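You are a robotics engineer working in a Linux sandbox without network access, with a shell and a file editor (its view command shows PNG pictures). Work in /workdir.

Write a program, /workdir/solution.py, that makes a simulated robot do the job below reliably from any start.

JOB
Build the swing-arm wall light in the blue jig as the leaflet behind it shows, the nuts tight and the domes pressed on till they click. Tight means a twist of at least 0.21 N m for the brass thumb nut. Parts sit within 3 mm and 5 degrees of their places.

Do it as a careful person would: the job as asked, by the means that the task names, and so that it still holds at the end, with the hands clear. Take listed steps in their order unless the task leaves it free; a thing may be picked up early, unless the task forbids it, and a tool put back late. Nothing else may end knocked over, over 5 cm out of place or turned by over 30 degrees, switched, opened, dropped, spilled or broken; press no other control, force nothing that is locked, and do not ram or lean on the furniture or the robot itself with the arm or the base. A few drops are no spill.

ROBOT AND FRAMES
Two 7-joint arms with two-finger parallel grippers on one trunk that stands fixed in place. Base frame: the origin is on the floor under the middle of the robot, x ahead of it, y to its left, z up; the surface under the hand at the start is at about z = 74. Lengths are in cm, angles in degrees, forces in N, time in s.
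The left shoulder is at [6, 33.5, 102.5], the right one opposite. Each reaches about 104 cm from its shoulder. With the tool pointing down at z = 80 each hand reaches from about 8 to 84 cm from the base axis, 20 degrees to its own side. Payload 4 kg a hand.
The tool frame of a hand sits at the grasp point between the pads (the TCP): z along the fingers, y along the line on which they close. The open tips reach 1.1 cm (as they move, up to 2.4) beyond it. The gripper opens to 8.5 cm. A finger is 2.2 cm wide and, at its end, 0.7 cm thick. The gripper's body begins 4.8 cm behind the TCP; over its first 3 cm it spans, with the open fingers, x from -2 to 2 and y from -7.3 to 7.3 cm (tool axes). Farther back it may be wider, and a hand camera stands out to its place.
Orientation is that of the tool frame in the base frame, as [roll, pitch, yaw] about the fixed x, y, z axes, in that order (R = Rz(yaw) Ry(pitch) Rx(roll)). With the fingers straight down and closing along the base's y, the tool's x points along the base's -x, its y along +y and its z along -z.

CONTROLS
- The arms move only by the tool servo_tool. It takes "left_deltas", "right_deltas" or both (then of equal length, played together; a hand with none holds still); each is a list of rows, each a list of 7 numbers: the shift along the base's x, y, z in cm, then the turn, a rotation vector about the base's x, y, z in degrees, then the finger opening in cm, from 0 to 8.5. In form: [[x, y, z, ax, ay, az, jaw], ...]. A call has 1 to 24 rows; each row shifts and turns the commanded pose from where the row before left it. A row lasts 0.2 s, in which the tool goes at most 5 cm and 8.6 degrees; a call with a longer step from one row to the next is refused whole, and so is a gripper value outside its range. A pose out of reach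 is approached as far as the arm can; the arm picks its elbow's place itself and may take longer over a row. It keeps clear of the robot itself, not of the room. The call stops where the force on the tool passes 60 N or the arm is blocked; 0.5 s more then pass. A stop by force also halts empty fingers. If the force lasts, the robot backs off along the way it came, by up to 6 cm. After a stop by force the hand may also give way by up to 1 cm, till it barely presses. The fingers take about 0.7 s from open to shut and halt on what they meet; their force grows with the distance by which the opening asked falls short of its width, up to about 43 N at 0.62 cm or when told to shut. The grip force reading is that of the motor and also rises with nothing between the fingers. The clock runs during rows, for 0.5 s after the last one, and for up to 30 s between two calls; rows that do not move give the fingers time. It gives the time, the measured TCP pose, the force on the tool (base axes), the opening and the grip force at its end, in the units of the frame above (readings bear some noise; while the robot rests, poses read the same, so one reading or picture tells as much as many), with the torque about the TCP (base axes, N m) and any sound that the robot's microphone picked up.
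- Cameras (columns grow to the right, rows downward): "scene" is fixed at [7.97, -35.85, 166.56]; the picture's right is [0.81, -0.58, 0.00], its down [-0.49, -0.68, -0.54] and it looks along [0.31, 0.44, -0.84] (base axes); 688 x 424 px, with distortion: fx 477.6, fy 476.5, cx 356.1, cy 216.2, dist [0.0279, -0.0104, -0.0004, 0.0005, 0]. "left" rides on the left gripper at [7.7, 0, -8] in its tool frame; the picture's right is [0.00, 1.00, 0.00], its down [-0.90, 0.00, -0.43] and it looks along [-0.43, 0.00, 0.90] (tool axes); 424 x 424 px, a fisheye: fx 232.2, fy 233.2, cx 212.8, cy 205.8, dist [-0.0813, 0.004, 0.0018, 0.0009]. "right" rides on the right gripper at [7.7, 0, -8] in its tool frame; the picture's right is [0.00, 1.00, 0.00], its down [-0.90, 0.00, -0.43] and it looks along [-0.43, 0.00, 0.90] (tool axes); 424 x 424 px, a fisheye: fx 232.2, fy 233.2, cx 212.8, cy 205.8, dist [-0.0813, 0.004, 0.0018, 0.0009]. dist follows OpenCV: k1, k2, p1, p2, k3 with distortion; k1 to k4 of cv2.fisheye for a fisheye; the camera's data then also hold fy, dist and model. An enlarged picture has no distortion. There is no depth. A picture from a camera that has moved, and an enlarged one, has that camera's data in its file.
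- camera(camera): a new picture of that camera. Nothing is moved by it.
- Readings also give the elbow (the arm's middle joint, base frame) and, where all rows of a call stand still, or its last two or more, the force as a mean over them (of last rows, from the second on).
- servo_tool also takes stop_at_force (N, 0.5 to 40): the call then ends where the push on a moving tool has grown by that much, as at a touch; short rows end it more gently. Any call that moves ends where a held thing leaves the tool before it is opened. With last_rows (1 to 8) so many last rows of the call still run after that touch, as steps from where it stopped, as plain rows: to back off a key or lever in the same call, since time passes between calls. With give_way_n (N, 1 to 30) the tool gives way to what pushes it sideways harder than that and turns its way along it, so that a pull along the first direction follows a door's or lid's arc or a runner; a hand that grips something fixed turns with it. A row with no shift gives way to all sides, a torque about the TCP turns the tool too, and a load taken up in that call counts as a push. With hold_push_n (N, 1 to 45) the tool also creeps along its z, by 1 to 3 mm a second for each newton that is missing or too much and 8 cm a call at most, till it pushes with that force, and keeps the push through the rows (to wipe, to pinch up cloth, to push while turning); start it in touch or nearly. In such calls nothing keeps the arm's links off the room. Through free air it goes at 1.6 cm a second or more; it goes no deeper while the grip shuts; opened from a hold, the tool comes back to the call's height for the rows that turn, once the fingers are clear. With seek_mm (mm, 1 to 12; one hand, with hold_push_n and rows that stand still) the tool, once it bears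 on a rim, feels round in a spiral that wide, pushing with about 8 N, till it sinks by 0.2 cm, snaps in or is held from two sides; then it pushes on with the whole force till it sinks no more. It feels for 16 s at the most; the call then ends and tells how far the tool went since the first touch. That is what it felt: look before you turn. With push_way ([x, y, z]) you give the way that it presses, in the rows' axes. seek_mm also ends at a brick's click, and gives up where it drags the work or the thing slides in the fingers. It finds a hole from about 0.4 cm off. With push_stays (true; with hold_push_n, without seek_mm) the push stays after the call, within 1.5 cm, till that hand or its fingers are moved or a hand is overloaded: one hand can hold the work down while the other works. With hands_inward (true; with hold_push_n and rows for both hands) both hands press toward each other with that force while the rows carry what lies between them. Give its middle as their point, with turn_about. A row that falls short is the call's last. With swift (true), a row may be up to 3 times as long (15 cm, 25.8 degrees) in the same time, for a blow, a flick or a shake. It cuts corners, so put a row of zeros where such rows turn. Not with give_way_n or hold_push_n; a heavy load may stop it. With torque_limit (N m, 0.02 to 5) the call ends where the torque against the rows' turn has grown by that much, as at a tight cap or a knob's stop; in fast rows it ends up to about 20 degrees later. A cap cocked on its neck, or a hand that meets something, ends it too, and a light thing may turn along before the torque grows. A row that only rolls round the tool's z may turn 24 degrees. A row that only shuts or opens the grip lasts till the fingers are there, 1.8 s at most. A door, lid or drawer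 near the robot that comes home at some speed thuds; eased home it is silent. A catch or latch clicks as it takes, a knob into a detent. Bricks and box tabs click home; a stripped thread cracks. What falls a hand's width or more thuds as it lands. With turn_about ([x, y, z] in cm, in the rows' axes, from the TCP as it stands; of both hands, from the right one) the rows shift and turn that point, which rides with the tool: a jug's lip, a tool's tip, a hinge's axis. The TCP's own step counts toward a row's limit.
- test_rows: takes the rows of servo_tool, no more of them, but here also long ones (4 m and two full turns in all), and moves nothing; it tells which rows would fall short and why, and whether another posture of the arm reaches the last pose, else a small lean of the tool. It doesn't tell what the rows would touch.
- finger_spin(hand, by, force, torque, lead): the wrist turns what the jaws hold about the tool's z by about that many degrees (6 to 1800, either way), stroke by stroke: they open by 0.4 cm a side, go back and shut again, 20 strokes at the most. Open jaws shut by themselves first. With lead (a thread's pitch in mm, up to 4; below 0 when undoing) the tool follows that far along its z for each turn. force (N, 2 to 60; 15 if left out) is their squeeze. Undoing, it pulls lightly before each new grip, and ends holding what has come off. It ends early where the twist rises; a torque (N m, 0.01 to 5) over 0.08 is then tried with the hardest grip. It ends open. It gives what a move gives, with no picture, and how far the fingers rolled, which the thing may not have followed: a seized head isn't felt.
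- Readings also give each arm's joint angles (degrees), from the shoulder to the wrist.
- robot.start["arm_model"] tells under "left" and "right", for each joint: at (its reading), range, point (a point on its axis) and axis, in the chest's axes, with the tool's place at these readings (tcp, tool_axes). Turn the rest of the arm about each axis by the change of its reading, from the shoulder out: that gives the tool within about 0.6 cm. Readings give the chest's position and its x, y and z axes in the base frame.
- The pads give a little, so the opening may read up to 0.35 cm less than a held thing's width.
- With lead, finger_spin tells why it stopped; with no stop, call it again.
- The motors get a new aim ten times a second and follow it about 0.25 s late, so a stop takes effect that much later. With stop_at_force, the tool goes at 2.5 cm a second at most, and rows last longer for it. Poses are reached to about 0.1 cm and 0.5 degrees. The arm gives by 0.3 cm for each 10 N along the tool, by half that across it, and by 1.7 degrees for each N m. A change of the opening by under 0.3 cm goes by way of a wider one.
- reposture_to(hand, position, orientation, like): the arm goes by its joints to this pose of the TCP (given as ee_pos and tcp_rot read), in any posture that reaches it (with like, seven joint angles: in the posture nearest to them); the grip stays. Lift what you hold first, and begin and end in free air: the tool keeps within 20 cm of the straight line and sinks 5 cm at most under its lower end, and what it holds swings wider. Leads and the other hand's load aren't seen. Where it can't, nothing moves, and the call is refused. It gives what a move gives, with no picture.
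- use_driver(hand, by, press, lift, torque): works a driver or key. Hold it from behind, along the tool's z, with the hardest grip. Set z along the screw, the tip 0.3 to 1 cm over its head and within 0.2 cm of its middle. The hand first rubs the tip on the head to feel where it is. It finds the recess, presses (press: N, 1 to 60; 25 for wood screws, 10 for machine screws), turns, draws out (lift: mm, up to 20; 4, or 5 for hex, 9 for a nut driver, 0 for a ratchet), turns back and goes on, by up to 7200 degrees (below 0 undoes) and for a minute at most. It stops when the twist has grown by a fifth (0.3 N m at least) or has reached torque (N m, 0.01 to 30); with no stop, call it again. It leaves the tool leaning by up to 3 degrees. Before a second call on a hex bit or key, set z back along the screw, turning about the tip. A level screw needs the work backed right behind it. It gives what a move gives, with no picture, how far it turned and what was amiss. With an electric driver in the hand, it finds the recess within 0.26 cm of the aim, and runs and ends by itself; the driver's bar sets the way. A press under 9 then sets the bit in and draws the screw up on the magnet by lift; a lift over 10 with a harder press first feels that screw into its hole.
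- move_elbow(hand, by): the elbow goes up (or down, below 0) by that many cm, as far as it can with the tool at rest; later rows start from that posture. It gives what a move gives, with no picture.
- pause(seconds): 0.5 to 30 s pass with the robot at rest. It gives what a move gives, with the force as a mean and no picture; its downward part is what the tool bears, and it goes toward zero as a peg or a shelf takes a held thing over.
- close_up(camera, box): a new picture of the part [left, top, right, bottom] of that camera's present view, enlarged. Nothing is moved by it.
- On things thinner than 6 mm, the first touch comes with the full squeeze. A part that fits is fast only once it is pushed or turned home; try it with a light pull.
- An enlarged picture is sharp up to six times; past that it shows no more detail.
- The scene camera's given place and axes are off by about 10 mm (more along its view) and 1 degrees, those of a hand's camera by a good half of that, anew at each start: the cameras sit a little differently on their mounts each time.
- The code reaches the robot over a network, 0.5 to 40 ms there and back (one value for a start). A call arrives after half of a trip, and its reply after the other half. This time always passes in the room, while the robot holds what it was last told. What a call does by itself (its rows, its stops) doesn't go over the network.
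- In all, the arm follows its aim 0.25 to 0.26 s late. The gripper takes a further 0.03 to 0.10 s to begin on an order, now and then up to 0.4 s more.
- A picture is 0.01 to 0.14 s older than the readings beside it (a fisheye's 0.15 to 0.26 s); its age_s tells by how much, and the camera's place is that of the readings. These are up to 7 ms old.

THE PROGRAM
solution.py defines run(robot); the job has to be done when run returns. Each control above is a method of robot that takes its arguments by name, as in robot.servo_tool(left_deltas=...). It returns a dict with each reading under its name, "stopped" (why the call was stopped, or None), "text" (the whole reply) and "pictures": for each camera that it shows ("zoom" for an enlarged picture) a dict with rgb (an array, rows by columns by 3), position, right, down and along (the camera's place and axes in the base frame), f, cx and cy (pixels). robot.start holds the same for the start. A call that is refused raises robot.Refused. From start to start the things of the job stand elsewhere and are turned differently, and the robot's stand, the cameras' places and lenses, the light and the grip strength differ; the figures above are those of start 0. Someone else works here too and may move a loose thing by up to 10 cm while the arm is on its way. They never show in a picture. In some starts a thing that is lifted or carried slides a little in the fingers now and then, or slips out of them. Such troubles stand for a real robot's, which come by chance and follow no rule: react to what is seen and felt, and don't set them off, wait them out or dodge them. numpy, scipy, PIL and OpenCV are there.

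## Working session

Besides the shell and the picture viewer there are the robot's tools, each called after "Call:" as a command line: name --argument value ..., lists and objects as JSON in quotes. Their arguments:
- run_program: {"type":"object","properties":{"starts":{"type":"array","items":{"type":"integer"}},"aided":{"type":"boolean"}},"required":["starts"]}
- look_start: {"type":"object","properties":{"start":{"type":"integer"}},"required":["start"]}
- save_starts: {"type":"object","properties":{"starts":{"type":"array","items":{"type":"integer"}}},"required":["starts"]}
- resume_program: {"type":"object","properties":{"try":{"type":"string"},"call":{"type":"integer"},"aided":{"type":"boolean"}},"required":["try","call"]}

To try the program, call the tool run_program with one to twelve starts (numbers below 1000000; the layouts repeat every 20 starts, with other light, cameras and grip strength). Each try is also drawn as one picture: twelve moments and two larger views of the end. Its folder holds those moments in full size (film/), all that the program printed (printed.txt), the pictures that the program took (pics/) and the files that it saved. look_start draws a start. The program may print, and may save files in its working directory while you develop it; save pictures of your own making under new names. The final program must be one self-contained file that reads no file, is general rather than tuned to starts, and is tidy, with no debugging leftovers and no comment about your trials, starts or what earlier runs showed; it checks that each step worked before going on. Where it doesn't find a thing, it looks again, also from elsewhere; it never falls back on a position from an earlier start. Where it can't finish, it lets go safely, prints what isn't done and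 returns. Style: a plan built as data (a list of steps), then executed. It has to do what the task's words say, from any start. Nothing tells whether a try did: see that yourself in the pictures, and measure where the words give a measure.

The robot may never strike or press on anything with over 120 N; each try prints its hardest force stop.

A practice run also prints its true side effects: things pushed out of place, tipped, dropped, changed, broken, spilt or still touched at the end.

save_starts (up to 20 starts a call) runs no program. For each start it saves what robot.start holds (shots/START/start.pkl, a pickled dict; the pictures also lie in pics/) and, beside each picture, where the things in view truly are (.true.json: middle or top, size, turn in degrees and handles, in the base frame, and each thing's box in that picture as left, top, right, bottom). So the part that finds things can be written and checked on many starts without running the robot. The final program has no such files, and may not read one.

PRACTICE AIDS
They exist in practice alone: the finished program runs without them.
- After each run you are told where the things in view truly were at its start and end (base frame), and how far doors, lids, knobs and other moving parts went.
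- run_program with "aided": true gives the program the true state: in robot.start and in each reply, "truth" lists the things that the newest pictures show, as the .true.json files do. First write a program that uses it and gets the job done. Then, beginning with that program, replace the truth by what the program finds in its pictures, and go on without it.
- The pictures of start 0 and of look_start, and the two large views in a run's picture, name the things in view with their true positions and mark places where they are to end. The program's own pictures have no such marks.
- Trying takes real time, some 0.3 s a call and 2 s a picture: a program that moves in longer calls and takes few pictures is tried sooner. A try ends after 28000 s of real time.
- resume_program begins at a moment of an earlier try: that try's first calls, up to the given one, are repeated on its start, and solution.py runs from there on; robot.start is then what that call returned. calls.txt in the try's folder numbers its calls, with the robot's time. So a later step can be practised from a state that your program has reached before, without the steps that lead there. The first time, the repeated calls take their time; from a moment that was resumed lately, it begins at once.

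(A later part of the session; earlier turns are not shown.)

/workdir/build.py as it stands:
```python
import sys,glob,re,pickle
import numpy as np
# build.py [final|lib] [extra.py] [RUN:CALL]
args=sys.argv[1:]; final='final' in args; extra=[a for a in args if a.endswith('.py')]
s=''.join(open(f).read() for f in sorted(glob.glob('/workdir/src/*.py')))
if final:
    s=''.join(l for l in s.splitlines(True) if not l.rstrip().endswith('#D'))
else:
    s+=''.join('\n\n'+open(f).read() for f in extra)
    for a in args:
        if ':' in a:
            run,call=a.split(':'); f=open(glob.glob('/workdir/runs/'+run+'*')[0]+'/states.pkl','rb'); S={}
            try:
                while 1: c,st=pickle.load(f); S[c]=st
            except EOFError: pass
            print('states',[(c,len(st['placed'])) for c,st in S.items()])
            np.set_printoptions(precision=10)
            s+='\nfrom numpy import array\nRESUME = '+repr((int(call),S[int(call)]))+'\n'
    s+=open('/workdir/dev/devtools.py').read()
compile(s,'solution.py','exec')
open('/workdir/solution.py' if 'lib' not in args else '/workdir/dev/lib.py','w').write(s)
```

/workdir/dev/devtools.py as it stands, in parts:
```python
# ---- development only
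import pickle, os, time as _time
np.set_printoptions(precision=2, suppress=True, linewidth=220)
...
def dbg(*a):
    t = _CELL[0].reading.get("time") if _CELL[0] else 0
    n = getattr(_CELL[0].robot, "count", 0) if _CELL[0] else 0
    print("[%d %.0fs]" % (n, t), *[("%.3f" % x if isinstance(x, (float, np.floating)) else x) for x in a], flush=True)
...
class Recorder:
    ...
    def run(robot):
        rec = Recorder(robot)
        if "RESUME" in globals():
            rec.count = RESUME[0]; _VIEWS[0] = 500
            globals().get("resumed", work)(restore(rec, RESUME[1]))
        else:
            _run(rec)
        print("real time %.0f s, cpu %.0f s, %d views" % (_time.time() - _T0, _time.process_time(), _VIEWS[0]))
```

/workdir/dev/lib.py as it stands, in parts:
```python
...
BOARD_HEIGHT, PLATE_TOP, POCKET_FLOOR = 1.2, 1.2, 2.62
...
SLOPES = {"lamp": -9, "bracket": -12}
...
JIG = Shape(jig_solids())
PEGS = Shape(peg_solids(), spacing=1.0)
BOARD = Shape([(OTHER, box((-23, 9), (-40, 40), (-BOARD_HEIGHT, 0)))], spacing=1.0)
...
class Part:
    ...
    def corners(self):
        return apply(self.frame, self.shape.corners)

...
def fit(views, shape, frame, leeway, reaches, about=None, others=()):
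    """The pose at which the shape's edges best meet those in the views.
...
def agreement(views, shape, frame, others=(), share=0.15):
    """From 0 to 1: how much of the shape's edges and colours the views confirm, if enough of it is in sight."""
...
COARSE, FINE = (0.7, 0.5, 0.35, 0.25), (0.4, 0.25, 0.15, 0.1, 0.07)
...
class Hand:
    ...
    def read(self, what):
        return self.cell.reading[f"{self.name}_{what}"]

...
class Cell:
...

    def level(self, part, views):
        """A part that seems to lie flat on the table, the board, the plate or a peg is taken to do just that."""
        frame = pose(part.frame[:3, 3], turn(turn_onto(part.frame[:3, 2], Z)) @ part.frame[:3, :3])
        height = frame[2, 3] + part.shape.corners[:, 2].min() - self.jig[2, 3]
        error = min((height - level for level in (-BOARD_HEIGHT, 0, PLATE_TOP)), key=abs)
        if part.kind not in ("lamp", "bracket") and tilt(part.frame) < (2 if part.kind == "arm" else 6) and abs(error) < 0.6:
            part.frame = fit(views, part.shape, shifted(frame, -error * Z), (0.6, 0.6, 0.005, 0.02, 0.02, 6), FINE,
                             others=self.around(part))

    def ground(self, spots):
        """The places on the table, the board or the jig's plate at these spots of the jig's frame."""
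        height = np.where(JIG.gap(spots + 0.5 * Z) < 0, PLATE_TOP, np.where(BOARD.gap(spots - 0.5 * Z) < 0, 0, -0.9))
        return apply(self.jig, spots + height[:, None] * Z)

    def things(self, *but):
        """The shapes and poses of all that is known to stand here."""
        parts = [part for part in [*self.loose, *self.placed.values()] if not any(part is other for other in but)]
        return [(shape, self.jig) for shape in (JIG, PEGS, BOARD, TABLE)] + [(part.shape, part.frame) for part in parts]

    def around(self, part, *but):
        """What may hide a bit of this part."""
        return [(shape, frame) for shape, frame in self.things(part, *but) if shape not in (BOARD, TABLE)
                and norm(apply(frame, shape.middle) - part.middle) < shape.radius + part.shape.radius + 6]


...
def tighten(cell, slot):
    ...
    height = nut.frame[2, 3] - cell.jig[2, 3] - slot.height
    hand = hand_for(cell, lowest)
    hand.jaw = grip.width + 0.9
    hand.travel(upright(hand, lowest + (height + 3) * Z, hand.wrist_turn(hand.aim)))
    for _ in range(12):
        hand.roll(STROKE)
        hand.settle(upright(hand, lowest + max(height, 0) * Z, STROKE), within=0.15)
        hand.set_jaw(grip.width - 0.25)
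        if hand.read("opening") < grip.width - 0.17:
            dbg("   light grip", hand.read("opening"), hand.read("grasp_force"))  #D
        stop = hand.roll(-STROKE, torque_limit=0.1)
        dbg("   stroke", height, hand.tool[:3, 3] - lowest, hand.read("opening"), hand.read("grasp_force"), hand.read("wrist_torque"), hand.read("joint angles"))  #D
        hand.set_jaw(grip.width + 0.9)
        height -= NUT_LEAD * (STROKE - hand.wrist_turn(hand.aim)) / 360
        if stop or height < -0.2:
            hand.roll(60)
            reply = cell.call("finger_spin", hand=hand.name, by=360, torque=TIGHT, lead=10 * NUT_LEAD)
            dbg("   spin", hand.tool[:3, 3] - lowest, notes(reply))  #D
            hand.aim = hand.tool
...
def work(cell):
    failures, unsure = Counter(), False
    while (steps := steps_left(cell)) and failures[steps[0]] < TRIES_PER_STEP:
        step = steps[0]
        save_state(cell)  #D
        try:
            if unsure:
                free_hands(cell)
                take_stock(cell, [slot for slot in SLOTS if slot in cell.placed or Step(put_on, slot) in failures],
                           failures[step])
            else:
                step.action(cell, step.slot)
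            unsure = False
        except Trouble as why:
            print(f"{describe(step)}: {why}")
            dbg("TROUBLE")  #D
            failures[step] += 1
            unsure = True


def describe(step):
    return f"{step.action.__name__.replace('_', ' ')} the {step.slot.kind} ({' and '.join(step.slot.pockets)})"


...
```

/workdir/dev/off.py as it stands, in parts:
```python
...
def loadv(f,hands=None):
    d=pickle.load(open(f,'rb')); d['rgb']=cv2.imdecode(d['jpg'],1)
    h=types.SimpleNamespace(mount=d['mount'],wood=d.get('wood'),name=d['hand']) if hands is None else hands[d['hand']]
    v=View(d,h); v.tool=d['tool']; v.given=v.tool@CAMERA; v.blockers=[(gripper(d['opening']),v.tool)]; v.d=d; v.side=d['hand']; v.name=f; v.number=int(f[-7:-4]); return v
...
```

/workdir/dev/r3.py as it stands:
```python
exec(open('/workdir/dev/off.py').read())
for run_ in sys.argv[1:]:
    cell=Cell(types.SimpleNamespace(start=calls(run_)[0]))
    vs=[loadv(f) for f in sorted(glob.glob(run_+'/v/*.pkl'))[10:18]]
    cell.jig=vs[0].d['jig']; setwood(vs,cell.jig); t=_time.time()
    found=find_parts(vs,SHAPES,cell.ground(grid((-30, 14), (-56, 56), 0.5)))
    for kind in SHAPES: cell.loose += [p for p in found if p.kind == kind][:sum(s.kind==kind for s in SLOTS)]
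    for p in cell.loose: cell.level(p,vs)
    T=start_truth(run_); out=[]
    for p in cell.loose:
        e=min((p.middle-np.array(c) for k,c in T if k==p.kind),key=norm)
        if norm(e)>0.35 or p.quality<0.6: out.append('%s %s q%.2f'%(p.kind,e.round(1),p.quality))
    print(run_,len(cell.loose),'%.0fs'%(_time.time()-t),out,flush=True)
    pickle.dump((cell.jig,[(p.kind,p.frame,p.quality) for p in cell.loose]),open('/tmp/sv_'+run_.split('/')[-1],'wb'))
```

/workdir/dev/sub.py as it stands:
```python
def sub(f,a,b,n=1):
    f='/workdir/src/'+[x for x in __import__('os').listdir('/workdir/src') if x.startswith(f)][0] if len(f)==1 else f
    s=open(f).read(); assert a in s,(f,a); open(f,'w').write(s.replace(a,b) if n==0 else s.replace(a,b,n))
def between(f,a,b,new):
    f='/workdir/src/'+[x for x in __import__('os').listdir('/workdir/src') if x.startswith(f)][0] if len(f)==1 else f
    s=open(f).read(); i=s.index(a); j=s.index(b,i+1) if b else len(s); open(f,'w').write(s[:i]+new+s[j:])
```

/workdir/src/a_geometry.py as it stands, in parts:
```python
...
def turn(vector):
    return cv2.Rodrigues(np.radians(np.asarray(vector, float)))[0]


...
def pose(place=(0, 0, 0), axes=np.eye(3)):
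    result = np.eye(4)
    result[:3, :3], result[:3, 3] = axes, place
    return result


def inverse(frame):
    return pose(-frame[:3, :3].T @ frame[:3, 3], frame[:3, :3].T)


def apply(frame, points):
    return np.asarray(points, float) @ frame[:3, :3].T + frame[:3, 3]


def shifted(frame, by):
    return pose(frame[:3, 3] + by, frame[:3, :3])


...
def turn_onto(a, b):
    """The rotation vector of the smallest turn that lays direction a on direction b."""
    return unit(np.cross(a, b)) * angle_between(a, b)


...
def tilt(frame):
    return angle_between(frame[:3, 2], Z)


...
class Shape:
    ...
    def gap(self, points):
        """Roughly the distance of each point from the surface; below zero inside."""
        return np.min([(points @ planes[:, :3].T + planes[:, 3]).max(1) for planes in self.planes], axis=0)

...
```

```bash
cd /workdir; for r in runs/007_start* runs/008_start* runs/015_start*; do echo $r; grep -h "jig" $r/printed.txt | head -2 | cut -c1-260; done; cat > /tmp/q.py <<'E'
exec(open('/workdir/dev/off.py').read())
for r in ('runs/007_start4','runs/008_start5'):
    for f in sorted(glob.glob(r+'/v/*.pkl'))[:18]:
        v=loadv(f); print(f[-7:],v.side,v.eye,v.hand.mount,v.focal,v.size)
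E
python3 /tmp/q.py
```

```text
runs/007_start4
[0 0s] jig spotted 0.924 [46.76  0.5  75.2 ] 0.000
[32 47s] jig [46.53 -0.51 75.34] 0.089 [-0.61 -0.01 -0.13  0.12 -0.37  0.28] [-0.01  0.06 -0.2   0.12  0.06 -0.06]
runs/007_start7
[0 0s] jig spotted 0.909 [55.76  4.5  75.2 ] 0.000
    cell.find_jig(); cell.calibrate()
runs/008_start0
[0 0s] jig spotted 0.934 [55.76  9.5  75.2 ] 0.000
[32 48s] jig [56.48  9.5  75.22] 0.011 [-0.22 -0.16 -0.71 -0.78  0.   -0.39] [-0.18  0.57  0.42 -0.32  0.1   0.1 ]
runs/008_start10
[0 0s] jig spotted 0.829 [56.25  9.49 75.2 ] -2.000
[32 47s] jig [56.52  9.51 75.19] 0.003 [-0.17 -0.16 -0.08  0.01 -0.23  0.29] [-0.34  0.35  1.03 -0.22  0.47  0.51]
runs/008_start12
[0 0s] jig spotted 0.917 [61.26  9.   75.2 ] 0.000
[32 48s] jig [61.59  9.49 75.35] 0.340 [-0.02  0.09  0.66  0.11  0.01 -0.11] [ 0.28 -0.05  0.59  0.04  0.16 -0.22]
runs/008_start16
[0 0s] jig spotted 0.904 [61.26  9.   75.2 ] 0.000
[32 47s] jig [61.51  9.51 75.18] -0.017 [-0.01  0.12  0.37 -0.07  0.43 -0.14] [-0.09 -0.18 -0.08 -0.46  0.64 -0.46]
runs/008_start3
[0 0s] jig spotted 0.859 [61.25 -5.49 75.2 ] 2.000
[32 48s] jig [61.49 -5.45 75.19] 0.030 [-0.33  0.26  0.14 -0.13  0.11  0.21] [-0.17 -0.27 -0.15  0.35  0.33 -0.36]
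runs/008_start5
[0 0s] jig spotted 0.892 [56.26  9.5  75.2 ] 0.000
[32 47s] jig [56.54  9.49 75.12] 0.067 [-0.3   0.46 -0.61 -0.29  0.28  0.72] [-0.16  0.33  0.73  0.05 -0.09 -0.45]
runs/008_start7
[0 0s] jig spotted 0.909 [55.76  4.5  75.2 ] 0.000
[32 47s] jig [56.51  4.54 75.17] 0.034 [-0.32 -0.1  -0.49 -0.21  0.    0.07] [ 0.39  0.11 -0.31 -0.43  0.33 -0.18]
runs/008_start9
[0 0s] jig spotted 0.893 [45.76 -6.   75.2 ] 0.000
[32 46s] jig [46.5  -5.48 75.3 ] 0.058 [ 0.4  -0.05  0.2  -0.72  0.4   0.21] [ 0.06 -0.05  0.42  0.1  -0.08 -0.29]
runs/015_start0
[32 45s] jig [56.49  9.49 75.21] 0.013 [-0.21 -0.1  -0.72 -0.62 -0.06 -0.33] [-0.11  0.53  0.43 -0.43 -0.05  0.06] [0.71 0.9  0.83 0.79 0.83 0.77 0.9  0.8  0.81 0.8 ]
runs/015_start1
[32 45s] jig [46.48  4.52 75.29] 0.049 [-0.41 -0.26 -0.27 -0.7   0.06 -0.29] [-0.19  0.04  1.37 -0.09  0.07 -0.06] [0.75 0.9  0.79 0.68 0.61 0.77 0.91 0.84 0.83 0.78]
runs/015_start2
[32 44s] jig [46.5  -0.51 75.25] 0.017 [-0.02  0.17  0.85 -0.41  0.18 -0.44] [ 0.01  0.01 -0.52  0.11 -0.28  0.77] [0.76 0.87 0.81 0.82 0.85 0.8  0.93 0.84 0.82 0.73]
runs/015_start3
[32 46s] jig [61.49 -5.46 75.2 ] 0.039 [-0.34  0.27  0.09 -0.11  0.13  0.15] [-0.17 -0.35 -0.12  0.2   0.3  -0.33] [0.75 0.89 0.82 0.69 0.74 0.72 0.86 0.76 0.88 0.75]
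001.pkl left [ 40.07  15.88 107.84] [0. 0. 0. 0. 0. 0.] [425.3 425.3] [424 424]
002.pkl left [40.22  2.37 91.85] [0. 0. 0. 0. 0. 0.] [557.3 557.3] [424 424]
003.pkl left [42.24 18.67 97.14] [0. 0. 0. 0. 0. 0.] [307.6 307.6] [424 424]
004.pkl left [53.27 30.27 92.04] [0. 0. 0. 0. 0. 0.] [564. 564.] [424 424]
005.pkl left [41.59 27.77 99.92] [0. 0. 0. 0. 0. 0.] [496.7 496.7] [424 424]
006.pkl right [ 40.05 -14.9  107.97] [0. 0. 0. 0. 0. 0.] [426.9 426.9] [424 424]
007.pkl right [ 47.26 -17.96  98.92] [0. 0. 0. 0. 0. 0.] [563.1 563.1] [424 424]
008.pkl right [ 42.35 -17.57  97.15] [0. 0. 0. 0. 0. 0.] [309.7 309.7] [424 424]
009.pkl right [ 46.13 -12.36  98.56] [0. 0. 0. 0. 0. 0.] [562.2 562.2] [424 424]
010.pkl right [ 41.82 -26.61  99.91] [0. 0. 0. 0. 0. 0.] [492.5 492.5] [424 424]
011.pkl left [ 29.89   7.44 110.04] [-0.61 -0.01 -0.13  0.12 -0.37  0.28] [258. 258.] [424 424]
012.pkl left [ 30.83  32.81 109.92] [-0.61 -0.01 -0.13  0.12 -0.37  0.28] [258.1 258.1] [424 424]
013.pkl left [ 48.88  35.98 109.96] [-0.61 -0.01 -0.13  0.12 -0.37  0.28] [258.1 258.1] [424 424]
014.pkl right [ 29.65  -8.67 110.31] [-0.01  0.06 -0.2   0.12  0.06 -0.06] [265. 265.] [424 424]
015.pkl right [ 30.69 -33.76 110.05] [-0.01  0.06 -0.2   0.12  0.06 -0.06] [260.1 260.1] [424 424]
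016.pkl right [ 48.73 -36.74 109.91] [-0.01  0.06 -0.2   0.12  0.06 -0.06] [261.5 261.5] [424 424]
001.pkl left [ 50.18  23.87 107.74] [0. 0. 0. 0. 0. 0.] [419.5 419.5] [424 424]
002.pkl left [53.71 10.83 91.91] [0. 0. 0. 0. 0. 0.] [566.3 566.3] [424 424]
003.pkl left [51.77 27.2  97.06] [0. 0. 0. 0. 0. 0.] [309.8 309.8] [424 424]
004.pkl left [59.3  41.32 92.11] [0. 0. 0. 0. 0. 0.] [568.1 568.1] [424 424]
005.pkl left [48.78 35.78 99.91] [0. 0. 0. 0. 0. 0.] [492.9 492.9] [424 424]
006.pkl right [ 49.48  -6.18 107.8 ] [0. 0. 0. 0. 0. 0.] [420.7 420.7] [424 424]
007.pkl right [56.83 -8.69 98.85] [0. 0. 0. 0. 0. 0.] [563.1 563.1] [424 424]
008.pkl right [52.02 -8.61 97.2 ] [0. 0. 0. 0. 0. 0.] [310.7 310.7] [424 424]
009.pkl right [55.16 -2.89 98.54] [0. 0. 0. 0. 0. 0.] [561.3 561.3] [424 424]
010.pkl right [ 52.02 -17.68  99.91] [0. 0. 0. 0. 0. 0.] [494.6 494.6] [424 424]
011.pkl left [ 41.26  17.06 110.61] [-0.3   0.46 -0.61 -0.29  0.28  0.72] [263.5 263.5] [424 424]
012.pkl left [ 41.82  43.3  110.41] [-0.3   0.46 -0.61 -0.29  0.28  0.72] [265.1 265.1] [424 424]
013.pkl left [ 59.27  46.04 110.31] [-0.3   0.46 -0.61 -0.29  0.28  0.72] [261.8 261.8] [424 424]
014.pkl right [ 39.55   0.61 109.21] [-0.16  0.33  0.73  0.05 -0.09 -0.45] [244. 244.] [424 424]
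015.pkl right [ 38.71 -24.34 109.49] [-0.16  0.33  0.73  0.05 -0.09 -0.45] [248.7 248.7] [424 424]
016.pkl right [ 57.26 -27.25 109.19] [-0.16  0.33  0.73  0.05 -0.09 -0.45] [243.9 243.9] [424 424]
```

```bash
cd /workdir; cat > /tmp/e.py <<'E'
exec(open('/workdir/dev/sub.py').read())
between('e','    def level(self','    def things(self','''    def level(self, part, views):
        """A part that seems to lie flat on what is under it is taken to do just that, if the views agree."""
        frame = pose(part.frame[:3, 3], turn(turn_onto(part.frame[:3, 2], Z)) @ part.frame[:3, :3])
        floor = self.ground(apply(inverse(self.jig), [part.middle]) * [1, 1, 0])[0, 2]
        error = frame[2, 3] + part.shape.corners[:, 2].min() - floor
        if part.kind not in SLOPES and tilt(part.frame) < (2 if part.kind == "arm" else 6) and abs(error) < 1.5:
            others = self.around(part)
            frame = fit(views, part.shape, shifted(frame, -error * Z), (0.6, 0.6, 0.005, 0.02, 0.02, 6), (0.6, *FINE),
                        others=others)
            flat, free = (agreement(views, part.shape, either, others) for either in (frame, part.frame))
            if flat > free - (0.3 if error < 0.45 else 0.05):
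                part.frame = frame

    def ground(self, spots):
        """The places on the table, the board, the jig's plate or a peg at these spots of the jig's frame."""
        raised = np.minimum(JIG.gap(spots + 0.5 * Z), PEGS.gap(spots + 0.5 * Z)) < 0
        height = np.where(raised, PLATE_TOP, np.where(BOARD.gap(spots - 0.5 * Z) < 0, 0, -BOARD_HEIGHT))
        return apply(self.jig, spots + height[:, None] * Z)

''')
sub('g','''        if hand.read("opening") < grip.width - 0.17:
            dbg("   light grip", hand.read("opening"), hand.read("grasp_force"))  #D
''','')
sub('/workdir/dev/devtools.py','''flush=True)''','''flush=True, file=_LOG[0] or sys.stdout)''')
sub('/workdir/dev/devtools.py','''import pickle, os, time as _time''','''import pickle, os, sys, time as _time
_LOG = [None]''')
sub('/workdir/dev/devtools.py','''        rec = Recorder(robot)
''','''        rec = Recorder(robot); _LOG[0] = open("log.txt", "w")
''')
sub('h','''dbg("TROUBLE")  #D''','''dbg("TROUBLE", describe(step), why)  #D''')
E
python3 /tmp/e.py; python3 build.py lib
python3 dev/r3.py runs/007_start4 runs/008_start16 runs/008_start5 runs/008_start9 > /tmp/a.txt & python3 dev/r3.py runs/008_start10 runs/015_start{0,1,2,3} > /tmp/b.txt; wait; cat /tmp/a.txt /tmp/b.txt;  python3 dev/g1.py runs/007_start4 runs/008_start16
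```

```text
runs/007_start4 16 14s ['nut [0.2 0.2 0.2] q0.82', 'dome [ 0.1 -0.1  0.1] q0.54', 'arm [ 0.2 -0.1 -0.6] q0.84', 'lamp [ 0.2 -0.1 -0.4] q0.91']
runs/008_start16 16 14s []
runs/008_start5 16 15s ['pivot [-0.1 -0.1  0.7] q0.90', 'pivot [-0.1  0.1  0.5] q0.81', 'nut [-0.   0.2  0.5] q0.91', 'arm [-0.   0.2  0.4] q0.88']
runs/008_start9 16 16s []
runs/008_start10 16 16s []
runs/015_start0 16 21s []
runs/015_start1 16 21s []
runs/015_start2 16 21s []
runs/015_start3 16 19s []
runs/007_start4
   pivot ('middle',) right [21.74 25.62 77.95] tilt 24 cost 7.9 open 3.0 wrist 89 lean 13 -> -112 12 0.0s
   lamp ('right',) right [ 43.53 -39.86  76.32] tilt 10 cost 6.1 open 4.8 wrist 67 lean 10 -> -21 0 0.1s
   bracket ('left',) left [39.23 37.93 76.72] tilt 16 cost 7.3 open 3.2 wrist -88 lean 27 -> 23 13 0.3s
Slot(kind='arm', pockets=('right', 'middle'), height=6.38) NONE 0.0s
runs/008_start16
   pivot ('middle',) right [36.43 34.19 77.64] tilt 22 cost 9.6 open 3.0 wrist 12 lean 28 -> -156 12 0.1s
   lamp ('right',) right [ 66.96 -29.32  76.65] tilt 14 cost 5.3 open 4.8 wrist 63 lean 11 -> -25 10 0.1s
   bracket ('left',) left [63.2  47.42 76.6 ] tilt 15 cost 5.5 open 3.2 wrist -122 lean 15 -> 7 0 0.1s
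```

```bash
cd /workdir; python3 build.py
```

```text
(no output)
```

Call:
run_program --starts '[20,21,4,5,6,8,9,16]' --aided true

```text
start 20: the program ran to its end; ended at 934 s after 626 calls; force stops 0; side effects: none; picture: runs/017_start20/film.png
truly, at the start (base frame, cm): short twin-rod arm middle [50.3, 36.0, 76.1], turned -180.0 degrees; short twin-rod arm middle [50.3, -17.0, 76.1], turned -180.0 degrees; black wall bracket middle [57.6, 49.4, 76.5], turned 150.0 degrees; black lamp head middle [47.5, -28.5, 77.0], turned 143.0 degrees; flat-sided brass pivot middle [43.4, 42.3, 78.3], turned -7.0 degrees; red friction washer middle [37.0, 28.0, 76.6], turned -90.0 degrees; flat-sided brass pivot middle [43.7, 20.7, 78.3], turned -90.0 degrees; red friction washer middle [37.0, 20.7, 76.6], turned -90.0 degrees; flat-sided brass pivot middle [43.7, 13.4, 78.3], turned -90.0 degrees; red friction washer middle [37.0, 13.4, 76.6], turned -90.0 degrees; brass thumb nut middle [34.9, 7.1, 75.8], turned 77.0 degrees; brass dome middle [43.5, 5.6, 76.3], turned -90.0 degrees; brass thumb nut middle [36.7, -1.7, 75.8], turned -90.0 degrees; brass dome middle [43.5, -1.7, 76.3], turned -90.0 degrees; brass thumb nut middle [36.7, -9.0, 75.8], turned -90.0 degrees; brass dome middle [43.5, -9.0, 76.3], turned -90.0 degrees
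truly, at the end (base frame, cm): short twin-rod arm middle [55.6, 18.1, 79.4], turned 114.0 degrees; short twin-rod arm middle [50.3, -17.0, 76.1], turned -180.0 degrees; black wall bracket middle [52.7, 50.0, 77.0], turned -123.0 degrees; black lamp head middle [56.4, -7.6, 79.4], turned -90.0 degrees; flat-sided brass pivot middle [59.5, 9.7, 81.0], turned -91.0 degrees; red friction washer middle [51.5, 27.0, 80.5], turned 32.0 degrees; flat-sided brass pivot middle [51.5, 26.9, 81.0], turned -88.0 degrees; red friction washer middle [59.4, 9.7, 80.5], turned -91.0 degrees; flat-sided brass pivot middle [51.5, -7.6, 81.0], turned -89.0 degrees; red friction washer middle [51.5, -7.5, 80.6], turned -89.0 degrees; brass thumb nut middle [34.9, 7.1, 75.8], turned 77.0 degrees; brass dome middle [43.5, 5.6, 76.3], turned -90.0 degrees; brass thumb nut middle [36.7, -1.7, 75.8], turned -90.0 degrees; brass dome middle [43.5, -1.7, 76.3], turned -90.0 degrees; brass thumb nut middle [36.7, -9.0, 75.8], turned -90.0 degrees; brass dome middle [43.5, -9.0, 76.3], turned -90.0 degrees
put on the bracket (left): the left hand's move ended early (stopped in row 9 (left hand): the held thing left the tool; the commanded pose is now the measured one)
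put on the bracket (left): the bracket does not go down into its place
put on the bracket (left): the left hand's move ended early (stopped in row 9 (left hand): the held thing left the tool; the commanded pose is now the measured one)
put on the bracket (left): the bracket does not go down into its place
put on the bracket (left): the bracket does not go down into its place
not done: put on the bracket (left)
not done: put on the arm (right and middle)
not done: put on the nut (right)
not done: tighten the nut (right)
not done: put on the nut (left)
not done: tighten the nut (left)
not done: put on the nut (middle)
not done: tighten the nut (middle)
not done: put on the dome (right)
not done: press the dome (right)
not done: put on the dome (left)
not done: press the dome (left)
not done: put on the dome (middle)
not done: press the dome (middle)
real time 1775 s, cpu 125 s, 139 views

start 21: the program ran to its end; ended at 727 s after 503 calls; force stops 0; side effects: sw washer2 on the floor; picture: runs/017_start21/film.png
truly, at the start (base frame, cm): short twin-rod arm middle [40.3, 31.0, 76.1], turned -180.0 degrees; short twin-rod arm middle [40.3, -22.0, 76.1], turned -180.0 degrees; black wall bracket middle [46.9, 42.9, 76.7], turned -152.0 degrees; black lamp head middle [43.7, -34.0, 76.6], turned 135.0 degrees; flat-sided brass pivot middle [33.7, 23.0, 78.3], turned -90.0 degrees; red friction washer middle [27.0, 23.0, 76.6], turned -90.0 degrees; flat-sided brass pivot middle [33.7, 15.7, 78.3], turned -90.0 degrees; red friction washer middle [27.0, 15.7, 76.6], turned -90.0 degrees; flat-sided brass pivot middle [33.7, 8.4, 78.3], turned -90.0 degrees; red friction washer middle [27.0, 8.4, 76.6], turned -90.0 degrees; brass thumb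 nut middle [25.7, 2.5, 75.8], turned 14.0 degrees; brass dome middle [32.7, 1.6, 76.3], turned -169.0 degrees; brass thumb nut middle [26.7, -6.7, 75.8], turned -90.0 degrees; brass dome middle [33.5, -6.7, 76.3], turned -90.0 degrees; brass thumb nut middle [26.7, -14.0, 75.8], turned -90.0 degrees; brass dome middle [33.5, -14.0, 76.3], turned -90.0 degrees
truly, at the end (base frame, cm): short twin-rod arm middle [45.7, 12.8, 79.4], turned 115.0 degrees; short twin-rod arm middle [40.3, -22.0, 76.1], turned -180.0 degrees; black wall bracket middle [46.9, 42.9, 76.6], turned -152.0 degrees; black lamp head middle [46.3, -12.7, 79.4], turned -90.0 degrees; flat-sided brass pivot middle [41.5, 21.7, 81.0], turned -90.0 degrees; red friction washer middle [41.5, 21.7, 80.5], turned -92.0 degrees; flat-sided brass pivot middle [49.5, 4.5, 81.0], turned -90.0 degrees; red friction washer middle [41.5, -12.6, 80.6], turned -88.0 degrees; flat-sided brass pivot middle [41.4, -12.7, 81.0], turned -90.0 degrees; red friction washer middle [-114.7, 43.1, 2.0], turned 1.0 degrees; brass thumb nut middle [25.7, 2.5, 75.8], turned 14.0 degrees; brass dome middle [32.7, 1.6, 76.3], turned -169.0 degrees; brass thumb nut middle [26.7, -6.7, 75.8], turned -90.0 degrees; brass dome middle [33.5, -6.7, 76.3], turned -90.0 degrees; brass thumb nut middle [26.7, -14.0, 75.8], turned -90.0 degrees; brass dome middle [33.5, -14.0, 76.3], turned -90.0 degrees
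put on the pivot (middle): the pivot is not where it was
put on the pivot (middle): the left hand's move ended early (stopped in row 7 (left hand): the held thing left the tool; the commanded pose is now the measured one)
put on the washer (right): the right hand's move ended early (stopped in row 9 (right hand): the held thing left the tool; the commanded pose is now the measured one)
put on the washer (middle): no washer is to be seen
put on the washer (middle): no washer is to be seen
put on the washer (middle): no washer is to be seen
put on the washer (middle): no washer is to be seen
put on the washer (middle): no washer is to be seen
not done: put on the washer (middle)
not done: put on the bracket (left)
not done: put on the arm (right and middle)
not done: put on the nut (right)
not done: tighten the nut (right)
not done: put on the nut (left)
not done: tighten the nut (left)
not done: put on the nut (middle)
not done: tighten the nut (middle)
not done: put on the dome (right)
not done: press the dome (right)
not done: put on the dome (left)
not done: press the dome (left)
not done: put on the dome (middle)
not done: press the dome (middle)
real time 1151 s, cpu 133 s, 130 views

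start 4: the program ran to its end; ended at 440 s after 255 calls; force stops 0; side effects: none; picture: runs/017_start4/film.png
truly, at the start (base frame, cm): short twin-rod arm middle [40.3, 26.0, 76.1], turned 180.0 degrees; short twin-rod arm middle [36.5, -27.3, 76.1], turned 178.0 degrees; black wall bracket middle [39.2, 37.9, 76.6], turned -169.0 degrees; black lamp head middle [43.3, -39.8, 76.7], turned -34.0 degrees; flat-sided brass pivot middle [21.7, 25.6, 77.8], turned -32.0 degrees; red friction washer middle [27.0, 18.0, 76.6], turned -90.0 degrees; flat-sided brass pivot middle [28.8, 35.5, 78.3], turned 155.0 degrees; red friction washer middle [27.0, 10.7, 76.6], turned -90.0 degrees; flat-sided brass pivot middle [33.7, 3.4, 78.3], turned -90.0 degrees; red friction washer middle [27.0, 3.4, 76.6], turned -90.0 degrees; brass thumb nut middle [26.7, -4.4, 75.8], turned -90.0 degrees; brass dome middle [33.5, -4.4, 76.3], turned -90.0 degrees; brass thumb nut middle [26.7, -10.1, 75.8], turned -67.0 degrees; brass dome middle [33.5, -11.7, 76.3], turned -90.0 degrees; brass thumb nut middle [27.6, -20.8, 75.8], turned -137.0 degrees; brass dome middle [33.5, -19.0, 76.3], turned -90.0 degrees
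truly, at the end (base frame, cm): short twin-rod arm middle [40.3, 26.0, 76.1], turned 180.0 degrees; short twin-rod arm middle [36.5, -27.3, 76.1], turned 178.0 degrees; black wall bracket middle [39.2, 37.9, 76.6], turned -169.0 degrees; black lamp head middle [43.5, -39.9, 76.7], turned -34.0 degrees; flat-sided brass pivot middle [21.7, 25.6, 77.8], turned -32.0 degrees; red friction washer middle [27.0, 18.0, 76.6], turned -90.0 degrees; flat-sided brass pivot middle [41.5, 16.6, 81.0], turned 89.0 degrees; red friction washer middle [27.0, 10.7, 76.6], turned -90.0 degrees; flat-sided brass pivot middle [41.5, -17.8, 81.0], turned -90.0 degrees; red friction washer middle [27.0, 3.4, 76.6], turned -90.0 degrees; brass thumb nut middle [26.7, -4.4, 75.8], turned -90.0 degrees; brass dome middle [33.5, -4.4, 76.3], turned -90.0 degrees; brass thumb nut middle [26.7, -10.1, 75.8], turned -67.0 degrees; brass dome middle [33.5, -11.7, 76.3], turned -90.0 degrees; brass thumb nut middle [27.6, -20.8, 75.8], turned -137.0 degrees; brass dome middle [33.5, -19.0, 76.3], turned -90.0 degrees
put on the pivot (middle): the right hand's move ended early (fell short)
put on the pivot (middle): the right hand's move ended early (fell short)
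put on the pivot (middle): the right hand's move ended early (fell short)
put on the pivot (middle): the right hand's move ended early (fell short)
put on the pivot (middle): the right hand's move ended early (fell short)
not done: put on the pivot (middle)
not done: put on the arm (left and middle)
not done: put on the lamp (right)
not done: put on the washer (right)
not done: put on the washer (left)
not done: put on the washer (middle)
not done: put on the bracket (left)
not done: put on the arm (right and middle)
not done: put on the nut (right)
not done: tighten the nut (right)
not done: put on the nut (left)
not done: tighten the nut (left)
not done: put on the nut (middle)
not done: tighten the nut (middle)
not done: put on the dome (right)
not done: press the dome (right)
not done: put on the dome (left)
not done: press the dome (left)
not done: put on the dome (middle)
not done: press the dome (middle)
real time 699 s, cpu 103 s, 70 views

start 5: the program ran to its end; ended at 1093 s after 705 calls; force stops 0; side effects: none; picture: runs/017_start5/film.png
truly, at the start (base frame, cm): short twin-rod arm middle [50.3, 36.0, 76.1], turned 180.0 degrees; short twin-rod arm middle [50.3, -17.0, 76.1], turned 180.0 degrees; black wall bracket middle [48.3, 47.2, 77.5], turned -92.0 degrees; black lamp head middle [56.7, -29.9, 77.0], turned -156.0 degrees; flat-sided brass pivot middle [31.4, 35.0, 77.8], turned -31.0 degrees; red friction washer middle [37.0, 28.0, 76.6], turned -90.0 degrees; flat-sided brass pivot middle [43.7, 20.7, 78.3], turned -90.0 degrees; red friction washer middle [37.0, 20.7, 76.6], turned -90.0 degrees; flat-sided brass pivot middle [43.7, 13.4, 78.3], turned -90.0 degrees; red friction washer middle [37.0, 13.4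, 76.6], turned -90.0 degrees; brass thumb nut middle [36.7, 5.6, 75.8], turned -90.0 degrees; brass dome middle [43.5, 5.6, 76.3], turned -90.0 degrees; brass thumb nut middle [36.7, -1.7, 75.8], turned -90.0 degrees; brass dome middle [43.5, -1.7, 76.3], turned -90.0 degrees; brass thumb nut middle [36.7, -9.0, 75.8], turned -90.0 degrees; brass dome middle [43.5, -9.0, 76.3], turned -90.0 degrees
truly, at the end (base frame, cm): short twin-rod arm middle [55.6, 17.8, 79.4], turned 115.0 degrees; short twin-rod arm middle [55.6, 1.2, 81.6], turned -115.0 degrees; black wall bracket middle [54.8, 26.7, 81.6], turned -91.0 degrees; black lamp head middle [56.3, -7.7, 79.4], turned -90.0 degrees; flat-sided brass pivot middle [59.5, 9.4, 81.0], turned -93.0 degrees; red friction washer middle [51.6, 26.7, 80.5], turned -92.0 degrees; flat-sided brass pivot middle [51.5, 26.7, 81.0], turned -92.0 degrees; red friction washer middle [59.5, 9.5, 80.5], turned -92.0 degrees; flat-sided brass pivot middle [51.5, -7.7, 81.0], turned -93.0 degrees; red friction washer middle [51.4, -7.7, 80.5], turned -89.0 degrees; brass thumb nut middle [51.5, 26.7, 83.1], turned -107.0 degrees; brass dome middle [43.5, 5.6, 76.3], turned -90.0 degrees; brass thumb nut middle [59.5, 9.4, 83.1], turned -105.0 degrees; brass dome middle [43.5, -1.7, 76.3], turned -90.0 degrees; brass thumb nut middle [51.5, -7.7, 83.1], turned -106.0 degrees; brass dome middle [51.5, -7.7, 83.9], turned -94.0 degrees
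put on the dome (right): the dome is not seen in its place
put on the nut (right): no nut can be gripped and brought to its place
put on the nut (right): no nut can be gripped and brought to its place
put on the nut (right): no nut can be gripped and brought to its place
put on the nut (right): no nut can be gripped and brought to its place
put on the nut (right): no nut can be gripped and brought to its place
not done: put on the nut (right)
not done: tighten the nut (right)
not done: press the dome (right)
not done: put on the dome (left)
not done: press the dome (left)
not done: put on the dome (middle)
not done: press the dome (middle)
real time 1971 s, cpu 67 s, 132 views

start 6: the program ran to its end; ended at 1020 s after 631 calls; force stops 0; side effects: none; picture: runs/017_start6/film.png
truly, at the start (base frame, cm): short twin-rod arm middle [45.3, 21.0, 76.1], turned -180.0 degrees; short twin-rod arm middle [45.3, -32.0, 76.1], turned -180.0 degrees; black wall bracket middle [44.8, 32.3, 77.1], turned 97.0 degrees; black lamp head middle [49.3, -45.4, 76.9], turned 171.0 degrees; flat-sided brass pivot middle [38.9, 14.1, 78.3], turned 77.0 degrees; red friction washer middle [32.0, 13.0, 76.6], turned -90.0 degrees; flat-sided brass pivot middle [26.2, -3.3, 77.1], turned -94.0 degrees; red friction washer middle [32.0, 5.7, 76.6], turned -90.0 degrees; flat-sided brass pivot middle [39.1, 5.3, 78.3], turned -5.0 degrees; red friction washer middle [32.0, -1.6, 76.6], turned -90.0 degrees; brass thumb nut middle [31.7, -9.4, 75.8], turned -90.0 degrees; brass dome middle [38.5, -9.4, 76.3], turned -90.0 degrees; brass thumb nut middle [31.7, -16.7, 75.8], turned -90.0 degrees; brass dome middle [38.5, -16.7, 76.3], turned -90.0 degrees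; brass thumb nut middle [31.7, -24.0, 75.8], turned -90.0 degrees; brass dome middle [38.5, -24.0, 76.3], turned -90.0 degrees
truly, at the end (base frame, cm): short twin-rod arm middle [50.6, 2.9, 79.4], turned 115.0 degrees; short twin-rod arm middle [50.6, -13.8, 81.6], turned -115.0 degrees; black wall bracket middle [49.7, 11.8, 81.6], turned -90.0 degrees; black lamp head middle [51.3, -22.6, 79.4], turned -90.0 degrees; flat-sided brass pivot middle [46.5, 11.8, 81.0], turned 88.0 degrees; red friction washer middle [46.5, 11.8, 80.5], turned -91.0 degrees; flat-sided brass pivot middle [46.5, -22.7, 81.0], turned -93.0 degrees; red friction washer middle [54.5, -5.4, 80.5], turned -88.0 degrees; flat-sided brass pivot middle [54.5, -5.4, 81.0], turned -93.0 degrees; red friction washer middle [46.4, -22.6, 80.5], turned -89.0 degrees; brass thumb nut middle [46.5, 11.8, 83.1], turned -101.0 degrees; brass dome middle [46.5, 11.8, 83.8], turned -85.0 degrees; brass thumb nut middle [46.5, -22.7, 83.1], turned -110.0 degrees; brass dome middle [54.5, -5.4, 83.8], turned -86.0 degrees; brass thumb nut middle [54.5, -5.4, 83.1], turned -110.0 degrees; brass dome middle [46.5, -22.7, 83.8], turned -95.0 degrees
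put on the pivot (right): the right hand's move ended early (fell short)
put on the pivot (left): the pivot is not where it was
real time 1954 s, cpu 75 s, 106 views

start 8: the program ran to its end; ended at 6 s after 4 calls; force stops 0; side effects: none; picture: runs/017_start8/film.png
truly, at the start (base frame, cm): short twin-rod arm middle [50.3, 31.0, 76.1], turned -180.0 degrees; short twin-rod arm middle [50.3, -22.0, 76.1], turned -180.0 degrees; black wall bracket middle [57.4, 44.8, 76.5], turned 142.0 degrees; black lamp head middle [58.3, -38.3, 76.4], turned 44.0 degrees; flat-sided brass pivot middle [33.7, 29.8, 78.3], turned -28.0 degrees; red friction washer middle [37.0, 23.0, 76.6], turned -90.0 degrees; flat-sided brass pivot middle [43.7, 15.7, 78.3], turned -90.0 degrees; red friction washer middle [37.0, 15.7, 76.6], turned -90.0 degrees; flat-sided brass pivot middle [43.7, 8.4, 78.3], turned -90.0 degrees; red friction washer middle [37.0, 8.4, 76.6], turned -90.0 degrees; brass thumb nut middle [36.7, 0.6, 75.8], turned -90.0 degrees; brass dome middle [43.5, 0.6, 76.3], turned -90.0 degrees; brass thumb nut middle [37.0, -4.9, 75.8], turned 8.0 degrees; brass dome middle [43.5, -6.7, 76.3], turned -90.0 degrees; brass thumb nut middle [36.7, -14.0, 75.8], turned -90.0 degrees; brass dome middle [43.5, -14.0, 76.3], turned -90.0 degrees
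truly, at the end (base frame, cm): short twin-rod arm middle [50.3, 31.0, 76.1], turned -180.0 degrees; short twin-rod arm middle [50.3, -22.0, 76.1], turned -180.0 degrees; black wall bracket middle [57.4, 44.8, 76.5], turned 142.0 degrees; black lamp head middle [58.3, -38.3, 76.4], turned 44.0 degrees; flat-sided brass pivot middle [33.7, 29.8, 78.3], turned -28.0 degrees; red friction washer middle [37.0, 23.0, 76.6], turned -90.0 degrees; flat-sided brass pivot middle [43.7, 15.7, 78.3], turned -90.0 degrees; red friction washer middle [37.0, 15.7, 76.6], turned -90.0 degrees; flat-sided brass pivot middle [43.7, 8.4, 78.3], turned -90.0 degrees; red friction washer middle [37.0, 8.4, 76.6], turned -90.0 degrees; brass thumb nut middle [36.7, 0.6, 75.8], turned -90.0 degrees; brass dome middle [43.5, 0.6, 76.3], turned -90.0 degrees; brass thumb nut middle [37.0, -4.9, 75.8], turned 8.0 degrees; brass dome middle [43.5, -6.7, 76.3], turned -90.0 degrees; brass thumb nut middle [36.7, -14.0, 75.8], turned -90.0 degrees; brass dome middle [43.5, -14.0, 76.3], turned -90.0 degrees
the left hand's move ended early (fell short)
not done: put on the pivot (right)
not done: put on the pivot (left)
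not done: put on the pivot (middle)
not done: put on the arm (left and middle)
not done: put on the lamp (right)
not done: put on the washer (right)
not done: put on the washer (left)
not done: put on the washer (middle)
not done: put on the bracket (left)
not done: put on the arm (right and middle)
not done: put on the nut (right)
not done: tighten the nut (right)
not done: put on the nut (left)
not done: tighten the nut (left)
not done: put on the nut (middle)
not done: tighten the nut (middle)
not done: put on the dome (right)
not done: press the dome (right)
not done: put on the dome (left)
not done: press the dome (left)
not done: put on the dome (middle)
not done: press the dome (middle)
real time 8 s, cpu 1 s, 1 views

start 9: the program ran to its end; ended at 327 s after 179 calls; force stops 0; side effects: none; picture: runs/017_start9/film.png
truly, at the start (base frame, cm): short twin-rod arm middle [40.3, 21.0, 76.1], turned -180.0 degrees; short twin-rod arm middle [40.3, -32.0, 76.1], turned -180.0 degrees; black wall bracket middle [39.1, 36.7, 76.5], turned 5.0 degrees; black lamp head middle [43.6, -48.7, 76.4], turned 47.0 degrees; flat-sided brass pivot middle [33.7, 13.0, 78.3], turned -90.0 degrees; red friction washer middle [27.0, 13.0, 76.6], turned -90.0 degrees; flat-sided brass pivot middle [33.7, 5.7, 78.3], turned -90.0 degrees; red friction washer middle [27.0, 5.7, 76.6], turned -90.0 degrees; flat-sided brass pivot middle [33.7, -1.6, 78.3], turned -90.0 degrees; red friction washer middle [27.0, -1.6, 76.6], turned -90.0 degrees; brass thumb nut middle [26.7, -9.4, 75.8], turned -90.0 degrees; brass dome middle [33.5, -9.4, 76.3], turned -90.0 degrees; brass thumb nut middle [26.7, -16.7, 75.8], turned -90.0 degrees; brass dome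 middle [33.5, -16.7, 76.3], turned -90.0 degrees; brass thumb nut middle [26.7, -24.0, 75.8], turned -90.0 degrees; brass dome middle [33.5, -24.0, 76.3], turned -90.0 degrees
truly, at the end (base frame, cm): short twin-rod arm middle [40.3, 21.0, 76.1], turned -180.0 degrees; short twin-rod arm middle [40.3, -32.0, 76.1], turned -180.0 degrees; black wall bracket middle [39.1, 36.7, 76.5], turned 5.0 degrees; black lamp head middle [43.6, -48.7, 76.4], turned 47.0 degrees; flat-sided brass pivot middle [33.7, 13.0, 78.3], turned -90.0 degrees; red friction washer middle [27.0, 13.0, 76.6], turned -90.0 degrees; flat-sided brass pivot middle [33.7, 5.7, 78.3], turned -90.0 degrees; red friction washer middle [27.0, 5.7, 76.6], turned -90.0 degrees; flat-sided brass pivot middle [33.7, -1.6, 78.3], turned -90.0 degrees; red friction washer middle [27.0, -1.6, 76.6], turned -90.0 degrees; brass thumb nut middle [26.7, -9.4, 75.8], turned -90.0 degrees; brass dome middle [33.5, -9.4, 76.3], turned -90.0 degrees; brass thumb nut middle [26.7, -16.7, 75.8], turned -90.0 degrees; brass dome middle [33.5, -16.7, 76.3], turned -90.0 degrees; brass thumb nut middle [26.7, -24.0, 75.8], turned -90.0 degrees; brass dome middle [33.5, -24.0, 76.3], turned -90.0 degrees
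put on the pivot (right): the right hand's move ended early (fell short)
put on the pivot (right): the right hand's move ended early (fell short)
put on the pivot (right): the right hand's move ended early (fell short)
put on the pivot (right): the right hand's move ended early (fell short)
put on the pivot (right): the right hand's move ended early (fell short)
not done: put on the pivot (right)
not done: put on the pivot (left)
not done: put on the pivot (middle)
not done: put on the arm (left and middle)
not done: put on the lamp (right)
not done: put on the washer (right)
not done: put on the washer (left)
not done: put on the washer (middle)
not done: put on the bracket (left)
not done: put on the arm (right and middle)
not done: put on the nut (right)
not done: tighten the nut (right)
not done: put on the nut (left)
not done: tighten the nut (left)
not done: put on the nut (middle)
not done: tighten the nut (middle)
not done: put on the dome (right)
not done: press the dome (right)
not done: put on the dome (left)
not done: press the dome (left)
not done: put on the dome (middle)
not done: press the dome (middle)
real time 562 s, cpu 112 s, 54 views

start 16: the program ran to its end; ended at 916 s after 580 calls; force stops 0; side effects: none; picture: runs/017_start16/film.png
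truly, at the start (base frame, cm): short twin-rod arm middle [55.3, 36.0, 76.1], turned 180.0 degrees; short twin-rod arm middle [55.3, -17.0, 76.1], turned 180.0 degrees; black wall bracket middle [63.2, 47.4, 76.7], turned 163.0 degrees; black lamp head middle [67.0, -29.4, 76.7], turned -26.0 degrees; flat-sided brass pivot middle [40.8, 42.5, 78.3], turned 2.0 degrees; red friction washer middle [42.0, 28.0, 76.6], turned -90.0 degrees; flat-sided brass pivot middle [48.7, 20.7, 78.3], turned -90.0 degrees; red friction washer middle [42.0, 20.7, 76.6], turned -90.0 degrees; flat-sided brass pivot middle [36.4, 34.2, 77.7], turned -76.0 degrees; red friction washer middle [42.0, 13.4, 76.6], turned -90.0 degrees; brass thumb nut middle [41.7, 5.6, 75.8], turned -90.0 degrees; brass dome middle [48.5, 5.6, 76.3], turned -90.0 degrees; brass thumb nut middle [40.8, -3.0, 75.8], turned 120.0 degrees; brass dome middle [48.5, -1.7, 76.3], turned -90.0 degrees; brass thumb nut middle [41.7, -9.0, 75.8], turned -90.0 degrees; brass dome middle [48.5, -9.0, 76.3], turned -90.0 degrees
truly, at the end (base frame, cm): short twin-rod arm middle [60.6, 17.9, 79.4], turned 115.0 degrees; short twin-rod arm middle [60.6, 1.3, 81.6], turned -115.0 degrees; black wall bracket middle [59.7, 26.8, 81.6], turned -91.0 degrees; black lamp head middle [61.3, -7.6, 79.4], turned -90.0 degrees; flat-sided brass pivot middle [56.5, 26.8, 81.0], turned -93.0 degrees; red friction washer middle [56.5, 26.8, 80.5], turned -92.0 degrees; flat-sided brass pivot middle [56.5, -7.6, 81.0], turned -92.0 degrees; red friction washer middle [64.5, 9.6, 80.5], turned -93.0 degrees; flat-sided brass pivot middle [64.5, 9.6, 81.0], turned -93.0 degrees; red friction washer middle [56.4, -7.6, 80.5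], turned -90.0 degrees; brass thumb nut middle [56.5, 26.8, 83.1], turned -105.0 degrees; brass dome middle [56.5, 26.8, 83.8], turned -91.0 degrees; brass thumb nut middle [64.5, 9.6, 83.1], turned 106.0 degrees; brass dome middle [64.5, 9.6, 83.8], turned -86.0 degrees; brass thumb nut middle [56.5, -7.6, 83.1], turned -105.0 degrees; brass dome middle [56.5, -7.6, 83.8], turned -91.0 degrees
real time 1848 s, cpu 36 s, 86 views
```

```bash
cd /workdir; for s in 8 4 9 6; do echo == $s; grep -E "short:|PICK|TROUBLE" runs/017_start$s/log.txt | head -9 | cut -c1-330; done; cat runs/017_start8/calls.txt | cut -c1-200
```

```text
== 8
[4 6s]    short: left [-0.37 -0.69 -0.96] [ 1.63 -1.99  3.43] [175.3, -68.7, 94.1, 88.9, 78.2, 110.8, 5.8] left hand out of reach, approached as far as the arm can: row 11 (row 11: joint 1 at its end (1 is at the shoulder); short by 1.1 cm and 4.0 degrees)
== 4
[57 74s] PICK pivot right [33.73  3.4  78.29] 3.905 3.000 (0, 0, 4.6) -135.000 [ 0. -0.  0.]
[75 119s]    short: right [ 0.02  0.04 -0.46] [ 0.19  0.09 -0.1 ] [24.8, 27.8, 2.1, 115.2, -1.3, 37.2, 23.6] stopped in row 9 (right hand): the force on the tool changed by as much as was asked; the commanded pose now lies on the row's line, as far along as t
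[79 122s] PICK pivot left [28.82 35.52 78.29] 5.016 3.000 (0, 0, 4.6) 120.000 [10.39  6.   -0.  ]
[101 149s] PICK pivot right [21.72 25.64 77.71] 7.737 3.000 (0, 0, 4.6) 90.000 [-12.   0.   0.]
[103 156s]    short: right [-0.55  1.92 -0.42] [-0.43 -0.73  3.21] [65.4, 41.2, -31.0, 81.9, 38.0, 60.2, 40.1] right hand out of reach, approached as far as the arm can: row 16 (row 16: the arm would meet the other arm; short by 2.4 cm and 3.0 degrees)
[103 156s] TROUBLE put on the pivot (middle) the right hand's move ended early (fell short)
[139 199s] PICK pivot right [21.74 25.65 77.67] 7.741 3.000 (0, 0, 4.6) 90.000 [-12.   0.   0.]
[141 223s]    short: right [-0.14  1.99 -0.34] [ 0.01 -0.81  2.9 ] [60.1, 44.7, -43.0, 81.7, 47.0, 65.2, 34.4] right hand out of reach, approached as far as the arm can: row 16 (row 16: the arm would meet the other arm; short by 2.0 cm and 3.0 degrees)
[141 223s] TROUBLE put on the pivot (middle) the right hand's move ended early (fell short)
== 9
[57 74s] PICK pivot right [33.7  -1.63 78.41] 3.905 3.000 (0, 0, 4.6) -150.000 [ 0. -0.  0.]
[58 101s]    short: right [-0.69  2.03 -0.39] [-0.71  0.39 -2.03] [175.3, -53.0, 91.6, 107.6, 55.2, 77.6, -66.1] right hand out of reach, approached as far as the arm can: row 11 (row 11: joint 1 at its end (1 is at the shoulder); short by 1.8 cm and 1.0 degrees)
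[58 101s] TROUBLE put on the pivot (right) the right hand's move ended early (fell short)
[86 130s] PICK pivot right [33.69 -1.63 78.41] 3.906 3.000 (0, 0, 4.6) -150.000 [ 0. -0.  0.]
[88 156s]    short: right [-0.09  2.34 -0.98] [-0.   -0.   -0.71] [175.4, -49.8, 93.8, 107.5, 51.8, 76.0, -65.3] right hand out of reach, approached as far as the arm can: row 10 (row 10: joint 1 at its end (1 is at the shoulder); short by 2.3 cm and 1.0 degrees)
[88 156s] TROUBLE put on the pivot (right) the right hand's move ended early (fell short)
[116 188s] PICK pivot right [33.7  -1.64 78.41] 3.904 3.000 (0, 0, 4.6) -150.000 [ 0. -0.  0.]
[118 217s]    short: right [-0.27  2.4  -0.33] [-0.19  0.12 -0.43] [175.3, -49.8, 94.9, 108.2, 52.3, 74.6, -65.1] right hand out of reach, approached as far as the arm can: row 10 (row 10: joint 1 at its end (1 is at the shoulder); short by 2.4 cm and 1.0 degrees)
[118 217s] TROUBLE put on the pivot (right) the right hand's move ended early (fell short)
== 6
[57 74s] PICK pivot right [26.14 -3.31 77.18] 4.884 3.000 (0, 0, 4.6) -150.000 [ 0. -0.  0.]
[58 101s]    short: right [-1.25  2.21 -0.9 ] [-0.98  0.71 -4.16] [175.1, -43.5, 93.3, 119.1, 49.2, 66.4, -72.7] right hand out of reach, approached as far as the arm can: row 12 (row 12: joint 1 at its end (1 is at the shoulder); short by 2.0 cm and 2.0 degrees)
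[58 101s] TROUBLE put on the pivot (right) the right hand's move ended early (fell short)
[86 130s] PICK pivot right [26.12 -3.3  77.18] 4.888 3.000 (0, 0, 4.6) -150.000 [ 0. -0.  0.]
[105 176s]    short: right [ 0.07  0.02 -0.34] [ 0.   -0.01  0.52] [43.3, 35.9, 42.8, 110.0, -32.8, 47.2, 47.3] stopped in row 8 (right hand): the force on the tool changed by as much as was asked; the commanded pose now lies on the row's line, as far along as t
[109 179s] PICK pivot left [38.91 14.16 78.38] 1.495 3.000 (0, 0, 4.6) -30.000 [ 0. -0.  0.]
[116 187s] TROUBLE put on the pivot (left) the pivot is not where it was
[150 225s] PICK pivot left [37.78 11.33 78.38] 1.618 3.000 (0, 0, 4.6) -30.000 [ 0. -0.  0.]
[171 267s] PICK pivot right [39.11  5.33 78.38] 3.570 3.000 (0, 0, 4.6) 180.000 [ 0. -0.  0.]
1 2.1 s servo_tool
2 3.1 s pause
3 3.1 s close_up
4 6.0 s servo_tool
```

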